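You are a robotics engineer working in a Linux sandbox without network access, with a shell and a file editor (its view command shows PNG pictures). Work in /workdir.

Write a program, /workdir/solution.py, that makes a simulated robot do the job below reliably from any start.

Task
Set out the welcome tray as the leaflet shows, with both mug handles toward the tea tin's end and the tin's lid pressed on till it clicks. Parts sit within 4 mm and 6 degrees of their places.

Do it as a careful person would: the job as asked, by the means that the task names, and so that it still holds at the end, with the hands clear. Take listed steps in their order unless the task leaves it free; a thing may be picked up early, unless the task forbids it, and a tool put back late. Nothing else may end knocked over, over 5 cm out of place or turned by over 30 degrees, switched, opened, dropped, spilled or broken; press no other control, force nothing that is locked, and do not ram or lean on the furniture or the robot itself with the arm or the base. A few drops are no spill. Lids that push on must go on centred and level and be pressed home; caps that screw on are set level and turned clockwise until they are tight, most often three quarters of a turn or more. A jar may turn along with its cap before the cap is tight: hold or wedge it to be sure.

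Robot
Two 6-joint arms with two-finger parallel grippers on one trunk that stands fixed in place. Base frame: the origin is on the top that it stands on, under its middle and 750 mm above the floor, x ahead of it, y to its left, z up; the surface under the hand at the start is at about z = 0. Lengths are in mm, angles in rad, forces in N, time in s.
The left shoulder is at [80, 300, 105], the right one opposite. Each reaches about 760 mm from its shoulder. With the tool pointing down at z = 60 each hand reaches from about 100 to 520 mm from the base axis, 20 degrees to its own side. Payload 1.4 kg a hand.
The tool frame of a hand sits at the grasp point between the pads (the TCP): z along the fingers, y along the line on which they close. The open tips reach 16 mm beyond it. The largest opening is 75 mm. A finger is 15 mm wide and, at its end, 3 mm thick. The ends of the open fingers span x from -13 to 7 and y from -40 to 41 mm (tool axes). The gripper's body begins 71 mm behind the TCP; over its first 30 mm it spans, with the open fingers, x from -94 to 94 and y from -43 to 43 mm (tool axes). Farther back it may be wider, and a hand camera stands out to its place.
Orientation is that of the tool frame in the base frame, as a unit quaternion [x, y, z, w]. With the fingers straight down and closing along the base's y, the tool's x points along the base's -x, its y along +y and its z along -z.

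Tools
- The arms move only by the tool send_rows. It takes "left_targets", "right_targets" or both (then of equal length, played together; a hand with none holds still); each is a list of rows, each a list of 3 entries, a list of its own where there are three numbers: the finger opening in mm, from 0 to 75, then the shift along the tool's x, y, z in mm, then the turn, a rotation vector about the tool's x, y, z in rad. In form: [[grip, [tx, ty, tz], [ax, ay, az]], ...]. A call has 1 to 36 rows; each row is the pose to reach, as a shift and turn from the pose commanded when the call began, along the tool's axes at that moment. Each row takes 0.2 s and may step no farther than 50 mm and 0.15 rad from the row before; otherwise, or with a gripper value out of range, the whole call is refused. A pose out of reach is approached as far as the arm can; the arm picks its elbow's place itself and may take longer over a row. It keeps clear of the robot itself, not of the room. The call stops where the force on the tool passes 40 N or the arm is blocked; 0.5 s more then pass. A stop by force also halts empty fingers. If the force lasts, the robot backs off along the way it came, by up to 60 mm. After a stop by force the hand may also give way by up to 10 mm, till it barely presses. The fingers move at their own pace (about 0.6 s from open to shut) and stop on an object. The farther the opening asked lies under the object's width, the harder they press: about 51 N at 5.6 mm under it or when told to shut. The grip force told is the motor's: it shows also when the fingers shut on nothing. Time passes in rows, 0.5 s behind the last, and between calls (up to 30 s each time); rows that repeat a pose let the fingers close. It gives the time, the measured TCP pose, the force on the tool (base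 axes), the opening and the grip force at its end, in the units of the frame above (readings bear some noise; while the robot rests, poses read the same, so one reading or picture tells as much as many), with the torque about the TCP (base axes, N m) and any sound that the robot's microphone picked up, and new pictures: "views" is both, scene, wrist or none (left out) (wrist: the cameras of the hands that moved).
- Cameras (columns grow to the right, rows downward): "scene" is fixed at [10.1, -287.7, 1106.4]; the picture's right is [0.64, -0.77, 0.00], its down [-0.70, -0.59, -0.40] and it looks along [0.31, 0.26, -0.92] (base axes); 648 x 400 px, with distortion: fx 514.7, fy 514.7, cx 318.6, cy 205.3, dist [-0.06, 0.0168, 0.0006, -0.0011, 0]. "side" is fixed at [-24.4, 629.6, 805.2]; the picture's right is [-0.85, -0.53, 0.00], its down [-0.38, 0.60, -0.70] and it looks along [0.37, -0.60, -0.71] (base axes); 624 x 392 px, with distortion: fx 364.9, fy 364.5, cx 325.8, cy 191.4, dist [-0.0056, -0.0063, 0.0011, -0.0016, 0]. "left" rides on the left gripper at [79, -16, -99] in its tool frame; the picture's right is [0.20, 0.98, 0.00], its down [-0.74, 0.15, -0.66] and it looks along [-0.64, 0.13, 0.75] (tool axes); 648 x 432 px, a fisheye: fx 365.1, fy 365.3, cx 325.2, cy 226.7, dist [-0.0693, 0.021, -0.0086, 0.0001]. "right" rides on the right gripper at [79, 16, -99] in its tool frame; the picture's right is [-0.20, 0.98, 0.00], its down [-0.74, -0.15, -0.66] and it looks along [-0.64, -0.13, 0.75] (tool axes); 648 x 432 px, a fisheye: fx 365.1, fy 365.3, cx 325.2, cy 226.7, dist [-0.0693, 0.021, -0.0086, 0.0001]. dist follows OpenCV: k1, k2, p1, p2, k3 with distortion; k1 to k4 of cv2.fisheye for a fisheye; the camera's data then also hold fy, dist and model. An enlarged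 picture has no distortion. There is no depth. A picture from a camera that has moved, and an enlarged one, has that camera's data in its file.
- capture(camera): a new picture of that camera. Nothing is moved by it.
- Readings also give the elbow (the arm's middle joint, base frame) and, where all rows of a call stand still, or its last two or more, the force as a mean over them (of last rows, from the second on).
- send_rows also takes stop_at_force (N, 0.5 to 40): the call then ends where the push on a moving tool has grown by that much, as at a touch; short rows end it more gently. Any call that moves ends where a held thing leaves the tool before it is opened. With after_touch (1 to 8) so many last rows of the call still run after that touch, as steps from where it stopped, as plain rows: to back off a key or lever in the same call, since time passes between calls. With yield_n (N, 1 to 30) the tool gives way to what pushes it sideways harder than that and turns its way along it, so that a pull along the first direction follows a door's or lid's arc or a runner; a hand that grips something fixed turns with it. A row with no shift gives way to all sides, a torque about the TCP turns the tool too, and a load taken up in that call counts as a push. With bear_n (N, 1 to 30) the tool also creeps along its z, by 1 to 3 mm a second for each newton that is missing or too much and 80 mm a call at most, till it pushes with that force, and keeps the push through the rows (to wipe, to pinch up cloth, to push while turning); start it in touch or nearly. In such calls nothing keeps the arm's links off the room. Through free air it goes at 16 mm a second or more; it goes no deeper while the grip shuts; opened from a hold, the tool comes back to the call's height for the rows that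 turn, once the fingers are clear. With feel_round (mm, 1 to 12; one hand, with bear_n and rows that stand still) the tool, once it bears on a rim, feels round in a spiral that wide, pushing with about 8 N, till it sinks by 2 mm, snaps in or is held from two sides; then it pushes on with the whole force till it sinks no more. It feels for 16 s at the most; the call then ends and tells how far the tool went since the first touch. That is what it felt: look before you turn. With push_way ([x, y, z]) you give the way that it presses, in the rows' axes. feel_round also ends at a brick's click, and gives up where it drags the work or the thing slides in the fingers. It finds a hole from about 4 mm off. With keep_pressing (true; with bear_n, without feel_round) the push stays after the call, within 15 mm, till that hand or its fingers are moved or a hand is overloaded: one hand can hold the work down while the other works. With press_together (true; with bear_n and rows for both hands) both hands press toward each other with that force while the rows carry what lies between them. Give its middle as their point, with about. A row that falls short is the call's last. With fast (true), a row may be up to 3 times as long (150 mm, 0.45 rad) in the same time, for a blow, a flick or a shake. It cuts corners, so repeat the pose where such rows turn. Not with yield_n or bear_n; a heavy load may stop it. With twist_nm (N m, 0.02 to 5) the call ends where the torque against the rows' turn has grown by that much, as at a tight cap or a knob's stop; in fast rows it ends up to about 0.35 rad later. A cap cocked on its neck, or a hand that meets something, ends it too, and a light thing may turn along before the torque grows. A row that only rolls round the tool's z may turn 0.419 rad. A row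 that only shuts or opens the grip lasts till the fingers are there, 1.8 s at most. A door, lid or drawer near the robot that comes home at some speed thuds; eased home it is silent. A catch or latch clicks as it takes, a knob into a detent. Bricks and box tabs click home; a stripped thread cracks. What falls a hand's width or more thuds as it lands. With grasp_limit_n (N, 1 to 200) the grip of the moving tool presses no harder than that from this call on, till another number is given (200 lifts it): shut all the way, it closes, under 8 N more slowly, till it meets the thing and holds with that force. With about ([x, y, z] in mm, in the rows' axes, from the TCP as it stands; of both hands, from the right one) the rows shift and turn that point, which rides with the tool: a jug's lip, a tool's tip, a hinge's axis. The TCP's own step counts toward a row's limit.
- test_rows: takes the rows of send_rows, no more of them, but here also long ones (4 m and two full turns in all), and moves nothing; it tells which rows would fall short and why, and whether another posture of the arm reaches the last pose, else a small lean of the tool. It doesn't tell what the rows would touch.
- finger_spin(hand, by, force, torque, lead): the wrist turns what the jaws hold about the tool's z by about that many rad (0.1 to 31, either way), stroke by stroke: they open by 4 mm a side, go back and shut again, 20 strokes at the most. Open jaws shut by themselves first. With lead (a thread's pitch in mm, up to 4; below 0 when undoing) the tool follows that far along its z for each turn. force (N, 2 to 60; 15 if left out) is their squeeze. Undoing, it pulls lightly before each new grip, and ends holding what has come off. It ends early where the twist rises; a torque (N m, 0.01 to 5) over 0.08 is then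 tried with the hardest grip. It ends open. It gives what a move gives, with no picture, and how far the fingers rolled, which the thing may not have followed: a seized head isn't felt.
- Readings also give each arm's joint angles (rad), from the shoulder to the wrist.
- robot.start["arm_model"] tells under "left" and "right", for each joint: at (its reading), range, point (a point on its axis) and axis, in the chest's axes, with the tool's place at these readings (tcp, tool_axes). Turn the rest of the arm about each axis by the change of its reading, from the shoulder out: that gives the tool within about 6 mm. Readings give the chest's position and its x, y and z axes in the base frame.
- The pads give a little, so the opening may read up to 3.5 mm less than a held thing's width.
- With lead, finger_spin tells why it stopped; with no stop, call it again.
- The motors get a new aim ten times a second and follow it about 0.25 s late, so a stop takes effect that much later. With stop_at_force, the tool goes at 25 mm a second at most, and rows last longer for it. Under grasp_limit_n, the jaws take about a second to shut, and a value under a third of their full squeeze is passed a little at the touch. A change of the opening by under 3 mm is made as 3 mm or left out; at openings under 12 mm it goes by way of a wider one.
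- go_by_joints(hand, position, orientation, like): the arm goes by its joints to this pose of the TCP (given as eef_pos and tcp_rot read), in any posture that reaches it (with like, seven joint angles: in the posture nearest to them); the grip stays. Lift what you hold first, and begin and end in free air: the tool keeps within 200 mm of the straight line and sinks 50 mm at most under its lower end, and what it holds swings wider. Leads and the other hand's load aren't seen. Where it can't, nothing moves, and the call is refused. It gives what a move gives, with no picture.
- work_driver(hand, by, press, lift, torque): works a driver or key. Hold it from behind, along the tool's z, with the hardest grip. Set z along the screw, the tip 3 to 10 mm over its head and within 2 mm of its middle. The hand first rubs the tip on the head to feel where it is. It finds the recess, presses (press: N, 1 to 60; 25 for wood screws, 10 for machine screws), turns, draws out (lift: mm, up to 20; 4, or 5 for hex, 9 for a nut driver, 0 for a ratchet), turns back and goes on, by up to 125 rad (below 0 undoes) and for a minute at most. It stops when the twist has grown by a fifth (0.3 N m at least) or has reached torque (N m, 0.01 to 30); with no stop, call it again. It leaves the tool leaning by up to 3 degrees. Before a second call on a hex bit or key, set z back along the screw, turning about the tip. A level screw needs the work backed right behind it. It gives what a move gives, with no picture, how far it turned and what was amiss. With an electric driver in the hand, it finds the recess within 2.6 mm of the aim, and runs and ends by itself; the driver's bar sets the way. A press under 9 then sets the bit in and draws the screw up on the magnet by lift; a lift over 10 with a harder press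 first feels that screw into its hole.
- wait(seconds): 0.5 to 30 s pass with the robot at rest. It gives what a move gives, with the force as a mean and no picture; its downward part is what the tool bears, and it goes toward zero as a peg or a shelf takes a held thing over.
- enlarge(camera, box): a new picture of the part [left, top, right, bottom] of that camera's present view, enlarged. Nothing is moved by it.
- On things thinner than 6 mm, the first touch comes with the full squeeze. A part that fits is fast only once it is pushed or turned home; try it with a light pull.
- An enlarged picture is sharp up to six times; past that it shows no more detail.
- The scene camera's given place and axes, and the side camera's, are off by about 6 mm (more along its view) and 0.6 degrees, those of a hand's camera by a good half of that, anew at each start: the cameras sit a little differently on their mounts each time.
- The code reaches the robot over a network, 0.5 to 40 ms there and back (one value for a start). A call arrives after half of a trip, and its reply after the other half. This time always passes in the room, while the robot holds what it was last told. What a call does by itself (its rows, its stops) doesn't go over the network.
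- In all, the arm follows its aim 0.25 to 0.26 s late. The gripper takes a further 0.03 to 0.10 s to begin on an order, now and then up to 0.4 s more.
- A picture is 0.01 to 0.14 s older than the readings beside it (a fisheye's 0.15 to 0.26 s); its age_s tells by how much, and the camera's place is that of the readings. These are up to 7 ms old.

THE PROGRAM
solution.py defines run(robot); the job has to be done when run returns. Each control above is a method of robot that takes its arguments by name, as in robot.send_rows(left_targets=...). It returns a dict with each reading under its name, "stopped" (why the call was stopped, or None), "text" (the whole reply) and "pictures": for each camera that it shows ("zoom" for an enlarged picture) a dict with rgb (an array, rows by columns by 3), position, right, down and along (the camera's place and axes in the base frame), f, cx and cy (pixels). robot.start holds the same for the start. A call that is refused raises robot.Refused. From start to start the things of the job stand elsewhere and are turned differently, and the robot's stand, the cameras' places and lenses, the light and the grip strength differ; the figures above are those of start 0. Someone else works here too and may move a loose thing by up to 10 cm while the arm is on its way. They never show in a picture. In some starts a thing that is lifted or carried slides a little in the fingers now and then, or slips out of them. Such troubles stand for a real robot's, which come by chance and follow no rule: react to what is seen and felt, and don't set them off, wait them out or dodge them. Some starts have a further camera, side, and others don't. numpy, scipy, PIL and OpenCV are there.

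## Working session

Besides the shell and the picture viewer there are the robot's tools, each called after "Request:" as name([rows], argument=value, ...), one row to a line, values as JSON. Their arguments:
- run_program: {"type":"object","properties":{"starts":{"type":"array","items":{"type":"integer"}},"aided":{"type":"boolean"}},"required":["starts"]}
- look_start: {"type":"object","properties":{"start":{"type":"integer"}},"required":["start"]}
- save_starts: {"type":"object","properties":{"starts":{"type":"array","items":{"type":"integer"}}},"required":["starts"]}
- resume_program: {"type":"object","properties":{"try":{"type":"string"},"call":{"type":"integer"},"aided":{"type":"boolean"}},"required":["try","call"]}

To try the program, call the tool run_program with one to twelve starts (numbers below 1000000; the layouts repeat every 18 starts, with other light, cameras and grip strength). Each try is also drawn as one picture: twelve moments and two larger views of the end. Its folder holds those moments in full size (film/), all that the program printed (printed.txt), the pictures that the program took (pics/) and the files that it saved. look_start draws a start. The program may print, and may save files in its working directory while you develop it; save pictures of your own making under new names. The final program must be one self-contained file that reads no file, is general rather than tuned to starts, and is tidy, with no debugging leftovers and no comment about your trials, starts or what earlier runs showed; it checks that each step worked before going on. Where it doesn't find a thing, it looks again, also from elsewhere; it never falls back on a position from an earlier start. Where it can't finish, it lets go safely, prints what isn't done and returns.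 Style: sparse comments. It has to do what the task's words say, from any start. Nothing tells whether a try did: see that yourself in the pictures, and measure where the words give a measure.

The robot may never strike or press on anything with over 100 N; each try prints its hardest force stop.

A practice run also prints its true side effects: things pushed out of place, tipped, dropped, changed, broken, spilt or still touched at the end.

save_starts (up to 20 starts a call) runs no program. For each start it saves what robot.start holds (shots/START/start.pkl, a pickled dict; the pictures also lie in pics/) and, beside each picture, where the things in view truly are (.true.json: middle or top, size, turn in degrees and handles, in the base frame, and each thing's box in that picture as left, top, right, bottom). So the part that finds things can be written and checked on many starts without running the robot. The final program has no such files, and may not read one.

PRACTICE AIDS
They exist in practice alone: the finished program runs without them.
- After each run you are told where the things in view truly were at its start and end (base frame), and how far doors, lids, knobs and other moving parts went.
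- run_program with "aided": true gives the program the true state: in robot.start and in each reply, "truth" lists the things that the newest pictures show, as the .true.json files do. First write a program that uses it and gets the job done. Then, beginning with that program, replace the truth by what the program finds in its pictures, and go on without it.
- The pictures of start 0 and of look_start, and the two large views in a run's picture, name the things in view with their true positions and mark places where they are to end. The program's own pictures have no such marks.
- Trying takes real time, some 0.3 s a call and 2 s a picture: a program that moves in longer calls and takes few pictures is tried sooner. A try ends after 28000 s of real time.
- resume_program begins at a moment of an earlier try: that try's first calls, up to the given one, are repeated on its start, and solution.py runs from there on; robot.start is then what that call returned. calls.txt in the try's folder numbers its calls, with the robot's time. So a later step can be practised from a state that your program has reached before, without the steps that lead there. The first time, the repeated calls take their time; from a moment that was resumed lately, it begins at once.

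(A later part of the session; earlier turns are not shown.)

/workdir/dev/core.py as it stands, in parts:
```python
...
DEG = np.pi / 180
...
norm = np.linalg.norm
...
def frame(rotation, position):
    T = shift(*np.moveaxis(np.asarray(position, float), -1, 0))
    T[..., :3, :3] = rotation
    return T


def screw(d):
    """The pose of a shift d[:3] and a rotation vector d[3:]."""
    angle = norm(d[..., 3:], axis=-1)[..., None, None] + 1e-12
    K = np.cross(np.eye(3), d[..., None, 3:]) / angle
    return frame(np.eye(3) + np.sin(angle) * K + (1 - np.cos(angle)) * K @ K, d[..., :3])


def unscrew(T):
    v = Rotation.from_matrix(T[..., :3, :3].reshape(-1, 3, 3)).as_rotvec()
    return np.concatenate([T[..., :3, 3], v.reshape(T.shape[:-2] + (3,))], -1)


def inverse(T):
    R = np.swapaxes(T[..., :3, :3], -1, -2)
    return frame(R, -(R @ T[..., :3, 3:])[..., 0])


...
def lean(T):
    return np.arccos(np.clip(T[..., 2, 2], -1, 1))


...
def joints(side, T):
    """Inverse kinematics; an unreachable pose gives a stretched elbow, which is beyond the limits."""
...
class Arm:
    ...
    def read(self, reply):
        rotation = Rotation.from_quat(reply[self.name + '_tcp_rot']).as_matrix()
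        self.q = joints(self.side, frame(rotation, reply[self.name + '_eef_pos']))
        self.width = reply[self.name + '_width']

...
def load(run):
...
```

```bash
cd /workdir && cat > dev/press.py <<'E'
import sys;sys.path.insert(0,'dev')
from core import *
np.set_printoptions(precision=1,suppress=True,linewidth=200)
for run in sys.argv[1:]:
    start,L,ST=load(run)
    notes=open(f'runs/{run}/notes.txt').read().split('\n')
    a=[int(n.split()[0]) for n in notes if 'released tin lid' in n][-1];b=[int(n.split()[0]) for n in notes if ' press ' in n][-1]
    print(run);C=None
    for i in range(a,b+2):
        n,k,o=L[i];s='left' if 'left_targets' in k else 'right';side=1 if s=='left' else -1
        if n=='send_rows':
            T=frame(Rotation.from_quat(o[s+'_tcp_rot']).as_matrix(),o[s+'_eef_pos']);r=k[s+'_targets'][-1]
            C=T if C is None else C@screw(np.r_[r[1],r[2]])
            d=unscrew(inverse(T)@C)
            if o[s+'_contact_force'][2]>8 or i>=b: print(i,s,'tilt',round(180-lean(T)/DEG),'lead mm',round(norm(d[:3])),'rad',norm(d[3:]).round(2),'q',((joints(side,C)-joints(side,T))*1000).round(),'F',o[s+'_contact_force'],o.get('heard'))
E
python3 dev/press.py 015_start2 015_start13 015_start9 015_start14 015_start15 015_start3 015_start5 014_start12 014_start16 | cut -c1-220
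```

```text
015_start2
257 left tilt 44 lead mm 64 rad 0.23 q [  4.  33.  58. 142.  -1.   2.] F [0.6, -0.3, 9.9] None
258 left tilt 44 lead mm 90 rad 0.34 q [ -0.  49.  77. 215.  -7.   1.] F [0.2, 0.1, 10.2] None
259 left tilt 43 lead mm 119 rad 0.45 q [  3.  63. 103. 286.  -3.   4.] F [1.0, -1.1, 11.2] None
260 left tilt 43 lead mm 146 rad 0.57 q [  3.  80. 128. 358.  -3.   4.] F [0.8, -1.1, 10.9] None
261 left tilt 43 lead mm 173 rad 0.68 q [  3.  96. 152. 430.  -3.   5.] F [0.7, -0.2, 11.9] None
262 left tilt 43 lead mm 198 rad 0.79 q [  4. 112. 177. 503.  -3.   5.] F [0.5, -0.2, 11.0] None
263 left tilt 43 lead mm 223 rad 0.9 q [  4. 128. 202. 575.  -3.   6.] F [0.9, -0.6, 12.0] None
264 left tilt 43 lead mm 246 rad 1.02 q [  4. 144. 226. 647.  -3.   6.] F [1.5, 0.3, 11.6] None
265 left tilt 87 lead mm 178 rad 0.73 q [ -0. 229.  27. 478.   1.   4.] F [0.1, 0.3, -1.4] None
266 left tilt 89 lead mm 158 rad 0.76 q [  3. 261. -47. 544.   6. -12.] F [0.7, 0.9, 0.8] None
015_start13
249 left tilt 22 lead mm 36 rad 0.14 q [-2. 45. 35. 64. -3. -5.] F [-0.7, 1.5, 9.6] None
250 left tilt 22 lead mm 51 rad 0.2 q [-5. 57. 58. 86. -4. -7.] F [0.3, -0.6, 14.5] None
251 left tilt 22 lead mm 65 rad 0.26 q [ -1.  71.  75. 111.   0.  -5.] F [-0.2, 0.4, 19.4] None
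252 left tilt 21 lead mm 76 rad 0.31 q [ -2.  83.  84. 139.  -0.  -5.] F [0.7, 0.0, 22.6] None
253 left tilt 21 lead mm 90 rad 0.36 q [  0.  96. 103. 165.   4.  -5.] F [0.8, -0.1, 25.1] snap
254 left tilt 22 lead mm 2 rad 0.01 q [-2.  4. -3.  9.  1. -3.] F [-1.2, -0.1, -0.5] None
255 left tilt 22 lead mm 2 rad 0.0 q [-5.  0. -6.  6. -2. -7.] F [0.0, -1.4, -2.7] None
015_start9
221 right tilt 8 lead mm 25 rad 0.07 q [ -5.  53.  28. -14.   6.  -1.] F [-0.2, 0.5, 11.5] None
222 right tilt 8 lead mm 34 rad 0.09 q [ -5.  73.  41. -22.  11.  -2.] F [-1.4, 0.1, 15.5] None
223 right tilt 8 lead mm 43 rad 0.11 q [ -5.  85.  59. -32.  16.  -2.] F [-1.4, 0.6, 18.6] snap
224 right tilt 8 lead mm 3 rad 0.01 q [-4.  6.  1.  2. -2.  1.] F [-0.3, 0.0, 0.1] None
225 right tilt 8 lead mm 2 rad 0.01 q [-3. -1. -5.  6. -3.  4.] F [0.0, 0.1, -0.5] None
015_start14
265 right tilt 15 lead mm 25 rad 0.09 q [ 3. 41. 38. 16.  7.  2.] F [-1.1, 0.2, 10.0] None
266 right tilt 15 lead mm 35 rad 0.13 q [ 0. 56. 54. 24.  8.  3.] F [-0.9, -0.2, 13.9] None
267 right tilt 15 lead mm 45 rad 0.17 q [ 1. 67. 69. 34. 10.  3.] F [1.1, 1.0, 19.6] snap
268 right tilt 15 lead mm 2 rad 0.0 q [ 2.  2.  4. -5.  3.  3.] F [0.0, 0.0, 1.0] None
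269 right tilt 15 lead mm 1 rad 0.0 q [-1. -1. -2.  1. -1. -2.] F [0.2, 1.1, -0.4] None
015_start15
225 right tilt 3 lead mm 23 rad 0.05 q [  0.  50.  40. -39.  15.  -4.] F [-1.0, 0.1, 12.7] None
226 right tilt 3 lead mm 29 rad 0.07 q [  0.  62.  52. -51.  20.  -5.] F [0.9, 1.7, 17.3] snap
227 right tilt 3 lead mm 1 rad 0.01 q [-1. -1. -3.  2. -1. -6.] F [0.8, -0.6, 0.4] None
228 right tilt 4 lead mm 2 rad 0.02 q [ -1.  16. -12.  11.   1.  -5.] F [-0.8, 0.2, -1.2] None
015_start3
217 right tilt 15 lead mm 23 rad 0.09 q [-1. 25. 41. 20. -3. -3.] F [-0.9, -0.4, 9.8] None
218 right tilt 15 lead mm 32 rad 0.13 q [-2. 39. 56. 31. -3. -2.] F [1.6, 1.0, 15.6] None
219 right tilt 15 lead mm 41 rad 0.16 q [-0. 51. 73. 39. -1. -3.] F [-0.4, 0.4, 19.1] None
220 right tilt 14 lead mm 47 rad 0.19 q [-2. 59. 77. 55. -3. -3.] F [2.2, 1.8, 21.1] snap
221 right tilt 15 lead mm 1 rad 0.0 q [-2. -2.  3.  1. -4. -3.] F [-0.3, -0.5, 1.2] None
222 right tilt 16 lead mm 2 rad 0.01 q [-3. -4. -3.  6.  2.  3.] F [-0.3, -0.1, -1.4] None
015_start5
220 right tilt 17 lead mm 28 rad 0.11 q [-5. 40. 41. 26. -1.  2.] F [0.4, 0.2, 12.0] None
221 right tilt 17 lead mm 39 rad 0.15 q [-2. 50. 60. 38.  0.  3.] F [-0.3, -0.6, 14.2] snap
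222 right tilt 17 lead mm 2 rad 0.01 q [ 1. -0.  8. -8.  5.  4.] F [-0.1, -0.6, 0.0] None
223 right tilt 18 lead mm 1 rad 0.01 q [-1. -5.  1. -1.  3.  1.] F [-0.2, -0.9, -1.2] None
014_start12
220 right tilt 14 lead mm 24 rad 0.09 q [-2. 40. 38. 11.  4. -5.] F [-0.7, -0.1, 10.0] None
221 right tilt 14 lead mm 34 rad 0.13 q [-4. 58. 50. 20.  4. -4.] F [-2.2, -0.9, 14.5] None
222 right tilt 14 lead mm 43 rad 0.16 q [-2. 69. 68. 25. 12. -3.] F [-0.2, 0.8, 19.6] snap
223 right tilt 15 lead mm 2 rad 0.01 q [-2.  4.  3. -4. -4.  2.] F [-0.9, -1.3, 0.5] None
224 right tilt 15 lead mm 2 rad 0.01 q [-4.  1. -5.  1. -4. -1.] F [-0.3, 0.3, -0.6] None
014_start16
223 right tilt 25 lead mm 38 rad 0.15 q [ 6. 42. 43. 64.  2.  6.] F [-1.6, -0.6, 8.8] None
224 right tilt 25 lead mm 54 rad 0.21 q [ 3. 53. 64. 92.  1.  5.] F [0.3, -0.9, 14.7] snap
225 right tilt 25 lead mm 2 rad 0.0 q [ 4.  2.  2. -0.  1.  2.] F [0.6, 1.0, 0.0] None
226 right tilt 26 lead mm 1 rad 0.0 q [-0.  0. -4.  4. -4. -2.] F [0.9, 1.1, -1.6] None
```

```bash
cd /workdir && ls && wc -l src/*.py && cat build.sh && ls runs | tail -40 && df -h . | tail -1
```

```text
build.sh
dev
mont.py
nn.sh
pics
runs
shots
solution.py
src
src_013
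start0
v
  128 src/a_geometry.py
  230 src/b_shapes.py
  381 src/c_sight.py
  120 src/d_arm.py
  345 src/e_cell.py
  151 src/f_plan.py
  309 src/g_hand.py
  163 src/h_job.py
  144 src/z_debug.py
 1971 total
#!/bin/sh
cd /workdir
cat src/[a-z]_*.py > dev/core.py
if [ "$1" = final ]; then cat src/[a-y]_*.py | grep -vE '^\s*(note|check)\(|#D$' | python3 -c "import sys;print(sys.stdin.read().rstrip())" > solution.py; else cp dev/core.py solution.py; fi
python3 -c "import ast;ast.parse(open('solution.py').read())"
002_start17
004_start6
005_start24
005_start6
006_start6
007_start6
008_start8
009_start6
010_start6
011_start6
012_start6
012_start7
012_start9
013_start0
013_start1
013_start4
013_start6
013_start8
013_start9
014_start10
014_start11
014_start12
014_start13
014_start14
014_start15
014_start16
014_start17
014_start2
014_start3
014_start5
014_start9
015_start13
015_start14
015_start15
015_start17
015_start2
015_start3
015_start5
015_start9
/dev/vda        252G  5.4G   76G   7% /
```

```bash
cd /workdir && cat src/a_geometry.py src/b_shapes.py
```

```text
"""Sets out the welcome tray: bottles, tea tin and its lid, mugs, infusers and their lids.

Known shapes are fitted to the edges in the pictures. One Kalman filter holds the places of the
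things together with the errors of arms and cameras. Lengths are in mm, poses are 4 x 4 matrices.
"""
import itertools

import cv2
import numpy as np
from scipy.linalg import block_diag
from scipy.spatial import ConvexHull, cKDTree
from scipy.spatial.transform import Rotation

DEG = np.pi / 180
X, Y, Z = 0, 1, 2
DOWN = np.diag([-1.0, 1.0, -1.0, 1.0])
norm = np.linalg.norm
rng = np.random.default_rng(0)


class Trouble(Exception):
    """A step did not work out; it may be tried again."""


# ---------------------------------------------------------------- poses

def unit(v):
    return v / (norm(v, axis=-1, keepdims=True) + 1e-9)


def shift(x=0.0, y=0.0, z=0.0):
    T = np.zeros(np.broadcast(x, y, z).shape + (4, 4)) + np.eye(4)
    T[..., 0, 3], T[..., 1, 3], T[..., 2, 3] = x, y, z
    return T


def turn(axis, angle):
    T = np.zeros(np.shape(angle) + (4, 4)) + np.eye(4)
    i, j = (axis + 1) % 3, (axis + 2) % 3
    T[..., i, i] = T[..., j, j] = np.cos(angle)
    T[..., j, i], T[..., i, j] = np.sin(angle), -np.sin(angle)
    return T


def frame(rotation, position):
    T = shift(*np.moveaxis(np.asarray(position, float), -1, 0))
    T[..., :3, :3] = rotation
    return T


def screw(d):
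    """The pose of a shift d[:3] and a rotation vector d[3:]."""
    angle = norm(d[..., 3:], axis=-1)[..., None, None] + 1e-12
    K = np.cross(np.eye(3), d[..., None, 3:]) / angle
    return frame(np.eye(3) + np.sin(angle) * K + (1 - np.cos(angle)) * K @ K, d[..., :3])


def unscrew(T):
    v = Rotation.from_matrix(T[..., :3, :3].reshape(-1, 3, 3)).as_rotvec()
    return np.concatenate([T[..., :3, 3], v.reshape(T.shape[:-2] + (3,))], -1)


def inverse(T):
    R = np.swapaxes(T[..., :3, :3], -1, -2)
    return frame(R, -(R @ T[..., :3, 3:])[..., 0])


def apply(T, points):
    if np.ndim(points) == 1:
        return T[..., :3, :3] @ points + T[..., :3, 3]
    return points @ np.swapaxes(T[..., :3, :3], -1, -2) + T[..., None, :3, 3]


def lean(T):
    return np.arccos(np.clip(T[..., 2, 2], -1, 1))


def heading(T):
    return np.arctan2(T[..., 1, 0], T[..., 0, 0])


def grid(*axes):
    return np.stack(np.meshgrid(*axes, indexing='ij'), -1).reshape(-1, len(axes)).astype(float)


# ---------------------------------------------------------------- kinematics

CHAIN = [((0, 0, 0), Z), ((20, 0, 0), Y), ((0, 0, 264), Y), ((-60, 0, 245), Y), ((0, 0, 74), X), ((0, 0, 0), Z)]
FLANGE = shift(44, 0, 166.26)
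FOREARM, CRANK = np.hypot(245, 60), np.arctan2(60, 245)
LOW = np.array([-2.58, -1.535, CRANK + 0.25, -1.535, -1.535, -2.059])
HIGH = np.array([2.58, 2.059, 3.054, 1.535, 1.535, 2.059])


def links(side, q):
    """The frames of the six joints and of the tool; side is 1 for the left arm, -1 for the right."""
    T, frames = shift(60, 300 * side, 105), []
    for k, (offset, axis) in enumerate(CHAIN):
        T = T @ shift(*offset) @ turn(axis, q[..., k])
        frames.append(T)
    return frames + [T @ FLANGE]


def joints(side, T):
    """Inverse kinematics; an unreachable pose gives a stretched elbow, which is beyond the limits."""
    W = shift(-60, -300 * side, -105) @ T @ inverse(FLANGE)
    base = np.arctan2(W[..., 1, 3], W[..., 0, 3])
    M = turn(Z, -base) @ W
    swing = -np.arcsin(np.clip(M[..., 1, 2], -1, 1))
    pitch = np.arctan2(M[..., 0, 2], M[..., 2, 2]) % (2 * np.pi)
    roll = heading(turn(X, -swing) @ turn(Y, -pitch) @ M)
    r, z = M[..., 0, 3] - 20 - 74 * np.sin(pitch), M[..., 2, 3] - 74 * np.cos(pitch)
    bend = np.arccos(np.clip((r * r + z * z - 264 ** 2 - FOREARM ** 2) / (2 * 264 * FOREARM), -1, 1))
    shoulder = np.arctan2(r, z) - np.arctan2(FOREARM * np.sin(bend), 264 + FOREARM * np.cos(bend))
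    return np.stack([base, shoulder, bend + CRANK, pitch - shoulder - bend - CRANK, swing, roll], -1)


def leeway(q):
    return np.minimum(q - LOW, HIGH - q).min(-1)


def torques(frames, point, force):
    """The joint torques (N m) of a force (N) that acts at a point of the hand."""
    F = np.stack(frames[:6], -3)
    axes = np.stack([T[..., :3, axis] for T, (_, axis) in zip(frames, CHAIN)], -2)
    return (np.cross(point[..., None, :] - F[..., :3, 3], force) * axes).sum(-1) / 1000


# ---------------------------------------------------------------- shapes

def box(low, high):
    return grid(*zip(low, high))


def outline(a, b, z, weight=1.0):
    c = [(a, b, z), (-a, b, z), (-a, -b, z), (a, -b, z)]
    return [(c[i - 1], c[i], weight) for i in range(4)]


def hull_hides(planes, points, rays, lengths, grow=0.0):
    depth, rate = points @ planes[:, :3].T + planes[:, 3] - grow, rays @ planes[:, :3].T + 1e-12
    t = -depth / rate
    enter, leave = np.where(rate < 0, t, 0).max(1), np.where(rate > 0, t, np.inf).min(1)
    return np.maximum(enter, 0) < np.minimum(leave, lengths)


def lathe_hides(profile, points, rays, lengths):
    (x, y, z), (dx, dy, dz) = points.T[:, :, None], rays.T[:, :, None]
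    (r0, z0), (r1, z1) = profile[:-1, :2].T, profile[1:, :2].T
    flat = z0 == z1
    slope = (r1 - r0) / np.where(flat, 1, z1 - z0)
    with np.errstate(all='ignore'):
        t = (z0 - z) / dz
        r = np.hypot(x + t * dx, y + t * dy)
        hit = flat & (t > 1) & (t < lengths[:, None]) & ((r - r0) * (r - r1) < 0)
        m = r0 + slope * (z - z0)
        a, b = dx * dx + dy * dy - (slope * dz) ** 2, x * dx + y * dy - m * slope * dz
        root = np.sqrt(b * b - a * (x * x + y * y - m * m))
        for t in ((-b - root) / a, (-b + root) / a):
            hit |= ~flat & (t > 1) & (t < lengths[:, None]) & ((z + t * dz - z0) * (z + t * dz - z1) <= 0)
    return hit.any(1)


class Shape:
    """What a thing looks like and the room it takes.

    lathes: (centre, profile), the profile in rows of radius, height and weight of the edge there
    paint: (colour, points on the surface); on a round thing they face its x axis
    solids: blocks as centre, half sizes and a radius round their upright edges
    rests: the poses in which it can lie on a level top
    """

    def __init__(self, lathes=(), lines=(), hulls=(), tube=None, paint=(), solids=(), rests=(np.eye(4),)):
        self.lathes = [(np.array(c, float), np.array(p, float)) for c, p in lathes]
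        self.hulls = [np.unique(ConvexHull(h).equations.round(6), axis=0) for h in hulls]
        self.tube, self.rests, self.solids = tube, rests, np.array(solids, float).reshape(-1, 7)
        self.round = len(lathes) == 1
        self.symmetric = self.round and tube is None
        self.paint = [(colour, np.array(points, float)) for colour, points in paint]
        rows = []
        for centre, profile in self.lathes:
            for r, z, weight in profile[profile[:, 2] > 0]:
                a = np.linspace(0, 2 * np.pi, int(24 + 1.3 * r), endpoint=False)
                ring = np.c_[np.cos(a), np.sin(a), 0 * a] * r
                rows.append(np.c_[centre + ring + [0, 0, z], np.cross([0, 0, a[1]], ring), weight + 0 * a])
        self.fixed = np.vstack(rows + [self.stroke(*line) for line in lines])
        low, high = self.fixed[:, :3].min(0), self.fixed[:, :3].max(0)
        self.middle, self.size = (low + high) / 2, high - low
        self.reach = norm(self.size) / 2 + (0 if tube is None else 15)
        self.skin = np.array([(x + p * np.sign(np.cos(a)) + r * np.cos(a), y + q * np.sign(np.sin(a)) + r * np.sin(a), z + dz)
                              for x, y, z, p, q, h, r in self.solids for a in np.arange(12) * np.pi / 6
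                              for dz in np.linspace(-h, h, 2 + int(h / 18))])
        self.sketches = None

    @staticmethod
    def stroke(a, b, weight):
        a, step = np.array(a, float), np.subtract(b, a)
        n = int(min(norm(step) / 2.5 + 1, 45))
        return np.c_[a + np.outer(np.arange(n) + 0.5, step / n), np.tile(np.r_[step / n, weight], (n, 1))]

    def edges(self, eye):
        """The edges seen from eye, in rows of point, tangent and weight."""
        rows = [self.fixed]
        for centre, profile in self.lathes:
            e = eye - centre
            for (r0, z0, _), (r1, z1, _) in zip(profile[:-1], profile[1:]):
                if z1 - z0 > 2.5:
                    c = (r0 + (r1 - r0) / (z1 - z0) * (e[2] - z0)) / (np.hypot(e[0], e[1]) + 1e-9)
                    for a in np.arctan2(e[1], e[0]) + np.array([-1, 1]) * np.arccos(c) if abs(c) < 0.97 else ():
                        out = np.array([np.cos(a), np.sin(a), 0])
                        rows.append(self.stroke(centre + r0 * out + [0, 0, z0], centre + r1 * out + [0, 0, z1], 1))
        if self.tube is not None:
            path, radius = self.tube
            mid, step = (path[1:] + path[:-1]) / 2, np.diff(path, axis=0)
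            across = unit(np.cross(step, eye - mid)) * radius
            rows += [np.c_[mid + sign * across, step, np.ones(len(mid))] for sign in (-1, 1)]
        rows = np.vstack(rows)
        return rows[~self.hides(rows[:, :3], eye)]

    def hides(self, points, eye):
        lengths = norm(eye - points, axis=1)
        rays = (eye - points) / lengths[:, None]
        hidden = np.zeros(len(points), bool)
        for centre, profile in self.lathes:
            top = profile[:, 1].max()
            miss = norm(np.cross(centre + [0, 0, top / 2] - points, rays), axis=1)
            near = miss < np.hypot(profile[:, 0].max(), top / 2)
            if near.any():
                hidden[near] |= lathe_hides(profile, points[near] - centre, rays[near], lengths[near])
        for planes in self.hulls:
            hidden |= hull_hides(planes, points, rays, lengths, -0.1)
        return hidden

    def sketch(self, poses, eye):
        """Poses turned to face the eye, and for each a few of the edges that show from there."""
        if self.sketches is None:
            angles = (np.arange(12) + 0.5) * np.pi / 12 if self.round else [0]
            self.sketches = []
            for a in angles:
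                rows = self.edges(self.middle + 400 * np.array([np.sin(a), 0, np.cos(a)]))
                if self.round:
                    rows = rows[np.hypot(rows[:, 0], rows[:, 1]) < self.size[0] / 2 + 1]
                share = np.cumsum(rows[:, 6] * norm(rows[:, 3:6], axis=1))
                self.sketches.append(rows[np.searchsorted(share, (np.arange(80) + 0.5) / 80 * share[-1]), :6])
            self.sketches = np.array(self.sketches)
        if not self.round:
            return poses, np.zeros(len(poses), int)
        e = unit(apply(inverse(poses), eye) - self.middle)
        return poses @ turn(Z, np.arctan2(e[:, 1], e[:, 0])), (np.arccos(e[:, 2]) * 11.999 / np.pi).astype(int)

    def tipped(self, degrees):
        T = turn(Y, degrees * DEG)
        return shift(z=-apply(T, self.fixed[:, :3])[:, 2].min()) @ T

    def distance(self, points):
        """Signed distance from points in the thing's own frame."""
        best = np.inf
        for x, y, z, a, b, h, r in self.solids:
            u, v = np.abs(points[..., 0] - x) - a, np.abs(points[..., 1] - y) - b
            side = np.hypot(np.maximum(u, 0), np.maximum(v, 0)) + np.minimum(np.maximum(u, v), 0) - r
            top = np.abs(points[..., 2] - z) - h
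            outside = np.hypot(np.maximum(side, 0), np.maximum(top, 0))
            best = np.minimum(best, outside + np.minimum(np.maximum(side, top), 0))
        return best


def drum(radius, bottom, top, x=0, y=0):
    return x, y, (bottom + top) / 2, 0, 0, (top - bottom) / 2, radius


def face(*spots, spread=(-0.7, 0, 0.7)):
    return [(r * np.cos(a), r * np.sin(a), z) for r, z in spots for a in spread]


def turned(profile, **more):
    return Shape([((0, 0, 0), profile)], **more)


def lying(radius, tilt=90):
    return shift(z=radius) @ turn(Y, tilt * DEG)


ALL_ROUND = np.arange(6) * np.pi / 3
UPRIGHT = np.eye(4)
TOPS = {'tray': 10, 'board': 8}
RINGS = {'bottle': [(-60, 52), (60, 52)], 'mug': [(0, -42), (-120, -42)], 'tin': [(125, -42)]}
BORES = {'bottle': 28.4, 'mug': 35.4, 'tin': 27.4}
HANDLE = np.array([(x, 0, 73) for x in (36, 40, 44)]
                  + [(48.2 + 10 * np.sin(a), 0, 63 + 10 * np.cos(a)) for a in np.linspace(0, np.pi / 2, 5)]
                  + [(58.2, 0, z) for z in np.linspace(59.8, 43.8, 6)]
                  + [(48.2 + 10 * np.cos(a), 0, 40.6 - 10 * np.sin(a)) for a in np.linspace(0, np.pi / 2, 5)]
                  + [(x, 0, 30.6) for x in (44, 40, 36)])

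SHAPES = {
    'tray': Shape(
        [((x, y, 0), [(r + 4.8, 10, .5), (r + 4.8, 21.2, 1), (r + 1.3, 21.2, 1), (r, 18.1, 1), (r, 10, .5)])
         for kind, r in BORES.items() for x, y in RINGS[kind]],
        outline(178, 98, 22) + outline(172.7, 92.7, 22) + outline(178, 98, 4) + outline(172.7, 92.7, 10, .5),
        [box((-178, -98, 0), (178, -92.7, 22)), box((-178, 92.7, 0), (178, 98, 22)),
         box((-178, -98, 0), (-172.7, 98, 22)), box((172.7, -98, 0), (178, 98, 22))],
        paint=[('wood', [(-145, 60, 10), (0, 60, 10), (145, 60, 10), (-60, -50, 10), (65, -50, 10)])],
        solids=[(0, 0, 5, 178, 98, 5, 0)] + [(0, 95.3 * s, 11, 178, 2.7, 11, 0) for s in (-1, 1)]
        + [(175.3 * s, 0, 11, 2.7, 98, 11, 0) for s in (-1, 1)]
        + [drum(r + 4.8, 0, 21.2, x, y) for kind, r in BORES.items() for x, y in RINGS[kind]]),
    'board': Shape(
        (), outline(99.4, 134.4, 8) + outline(99.4, 134.4, 1.7), [box((-99.4, -134.4, 1.7), (99.4, 134.4, 8))],
        paint=[('pine', grid((-85, 0, 85), (-120, -40, 40, 120), [8]))], solids=[(0, 0, 4, 100, 135, 4, 0)]),
    'leaflet': Shape(
        (), outline(148.5, 210, 0), paint=[('grey', grid((-135, 0, 135), (-195, -100, 0, 100, 195), [0]))],
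        solids=[(0, 0, -30, 150, 210, 31, 0)], rests=[shift(z=134) @ turn(Y, -59 * DEG)]),
    'bottle': turned(
        [(0, 0, 0), (22, 0, .5), (26.6, 3.3, .5), (26.6, 104.3, 0), (11.6, 145, 0), (11.6, 150, 0), (13.5, 150, 1),
         (13.5, 164, 1), (0, 164, 0)],
        paint=[('green', face((26.6, 14), (26.6, 96), (23, 114), (17, 130)))],
        solids=[drum(27, 0, 112), drum(22, 112, 130), drum(14.5, 130, 164)],
        rests=[UPRIGHT, lying(27), lying(27, 80)]),
    'tin': turned(
        [(0, 0, 0), (23.9, 0, .5), (25.4, 2, .5), (25.4, 60.3, 1), (23.7, 60.3, .5), (23.7, 68, .5), (22.2, 70, 1),
         (0, 70, 0)],
        paint=[('red', face((25.4, 15), (25.4, 32), (25.4, 50))), ('grey', face((12, 70)))],
        solids=[drum(26, 0, 70)], rests=[UPRIGHT, lying(26)]),
    'tin lid': turned(
        [(0, 0, 0), (27.2, 0, 1), (27.2, 13.5, 1), (26.1, 15, .5), (0, 15, 0)],
        paint=[('red', face((20, 15), (8, 15), spread=ALL_ROUND) + face((27.2, 7)))], solids=[drum(27.5, 0, 15)]),
    'mug': turned(
        [(0, 0, 0), (30.2, 0, .5), (34.1, 5.6, .5), (34.1, 74, 1), (34.1, 79, 1), (34.1, 83.5, 1), (32.6, 85, 0),
         (30.4, 84, 1), (30.4, 5, 0), (0, 5, 0)], tube=(HANDLE, 4),
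        paint=[('grey', face((34, 20), (34, 45), (34, 64)) + face((15, 85), spread=ALL_ROUND))],
        solids=[drum(34, 0, 85), (46, 0, 52, 12, 0, 25, 4.5)], rests=[UPRIGHT, lying(34)]),
    'infuser': turned(
        [(0, 0, 0), (22.9, 0, .5), (26.9, 4, .5), (26.9, 55, 0), (33, 55, 1), (33, 58.1, 1), (27.1, 58.1, .5),
         (27.1, 69, 1), (24.3, 68, 1), (24.3, 3, 0), (0, 3, 0)],
        paint=[('grey', face((27, 15), (27, 40), (27, 63)) + face((12, 69), spread=ALL_ROUND))],
        solids=[drum(27, 0, 69), drum(33, 55, 58)], rests=[UPRIGHT, lying(27, 83)]),
    'infuser lid': turned(
        [(0, 0, 0), (20.5, 0, .5), (23.8, 3.1, 0), (23.8, 6.3, 0), (28.9, 6.3, 1), (28.9, 9.2, 1), (6.8, 14.2, .5),
         (8.6, 17.7, 0), (8.6, 29.2, .5), (6.5, 31, 1), (0, 31, 0)],
        paint=[('teal', face((24, 10), (15, 12), spread=ALL_ROUND) + face((8.6, 23)))],
        solids=[drum(29, 0, 12), drum(9, 12, 31)]),
}

# A finger in the tool's axes, with y counted outward from its gripping face.
KNUCKLE = [(7.7, 0, -13), (-28, 0, -13), (7.7, 7, -13), (-28, 6, -13)]
FINGER = [np.array(KNUCKLE + [(7.6, 0, 16), (-3, 0, 16), (7.6, 2.5, 16), (-3, 2.5, 16)], float),
          np.array(KNUCKLE + [(7, 24, -50), (7, 24, -68), (7, 3, -68), (-72, 3, -54), (-72, 3, -68),
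                              (-72, 16, -54), (-72, 16, -68)], float)]
FINGER_HULLS = [ConvexHull(h).equations for h in FINGER]
FINGER_SKIN = np.unique(np.round([a + (b - a) * t for h in FINGER for a, b in itertools.combinations(h, 2)
                                  if a[0] == b[0] or (a[0] < 0) == (b[0] < 0) or a[2] == b[2]
                                  for t in np.linspace(0, 1, 2 + int(norm(b - a) / 22))]), axis=0)
FINGER_SKIN = FINGER_SKIN[np.unique(FINGER_SKIN // [12, 5, 12], axis=0, return_index=True)[1]]
PALM = ConvexHull(box((-90, -52, -100), (14, 52, -66))).equations
PALM_BALLS = np.c_[grid((-76, -52, -28, -3), (-42, -14, 14, 42), [-86]), np.full(16, 18)]
OPEN_JAWS = Shape(lines=[(np.multiply(a, [1, s, 1]), np.multiply(b, [1, s, 1]), w) for s in (-1, 1) for a, b, w in (
    ((-6.9, 36.8, 10), (-48, 39.5, -34.6), 1), ((7.6, 40.4, 11), (7.8, 44.5, -13), 1),
    ((7.8, 44.5, -13), (6.9, 60.85, -49.9), 1), ((7.6, 36.7, 8), (7.2, 40.8, -55), .5))])
```

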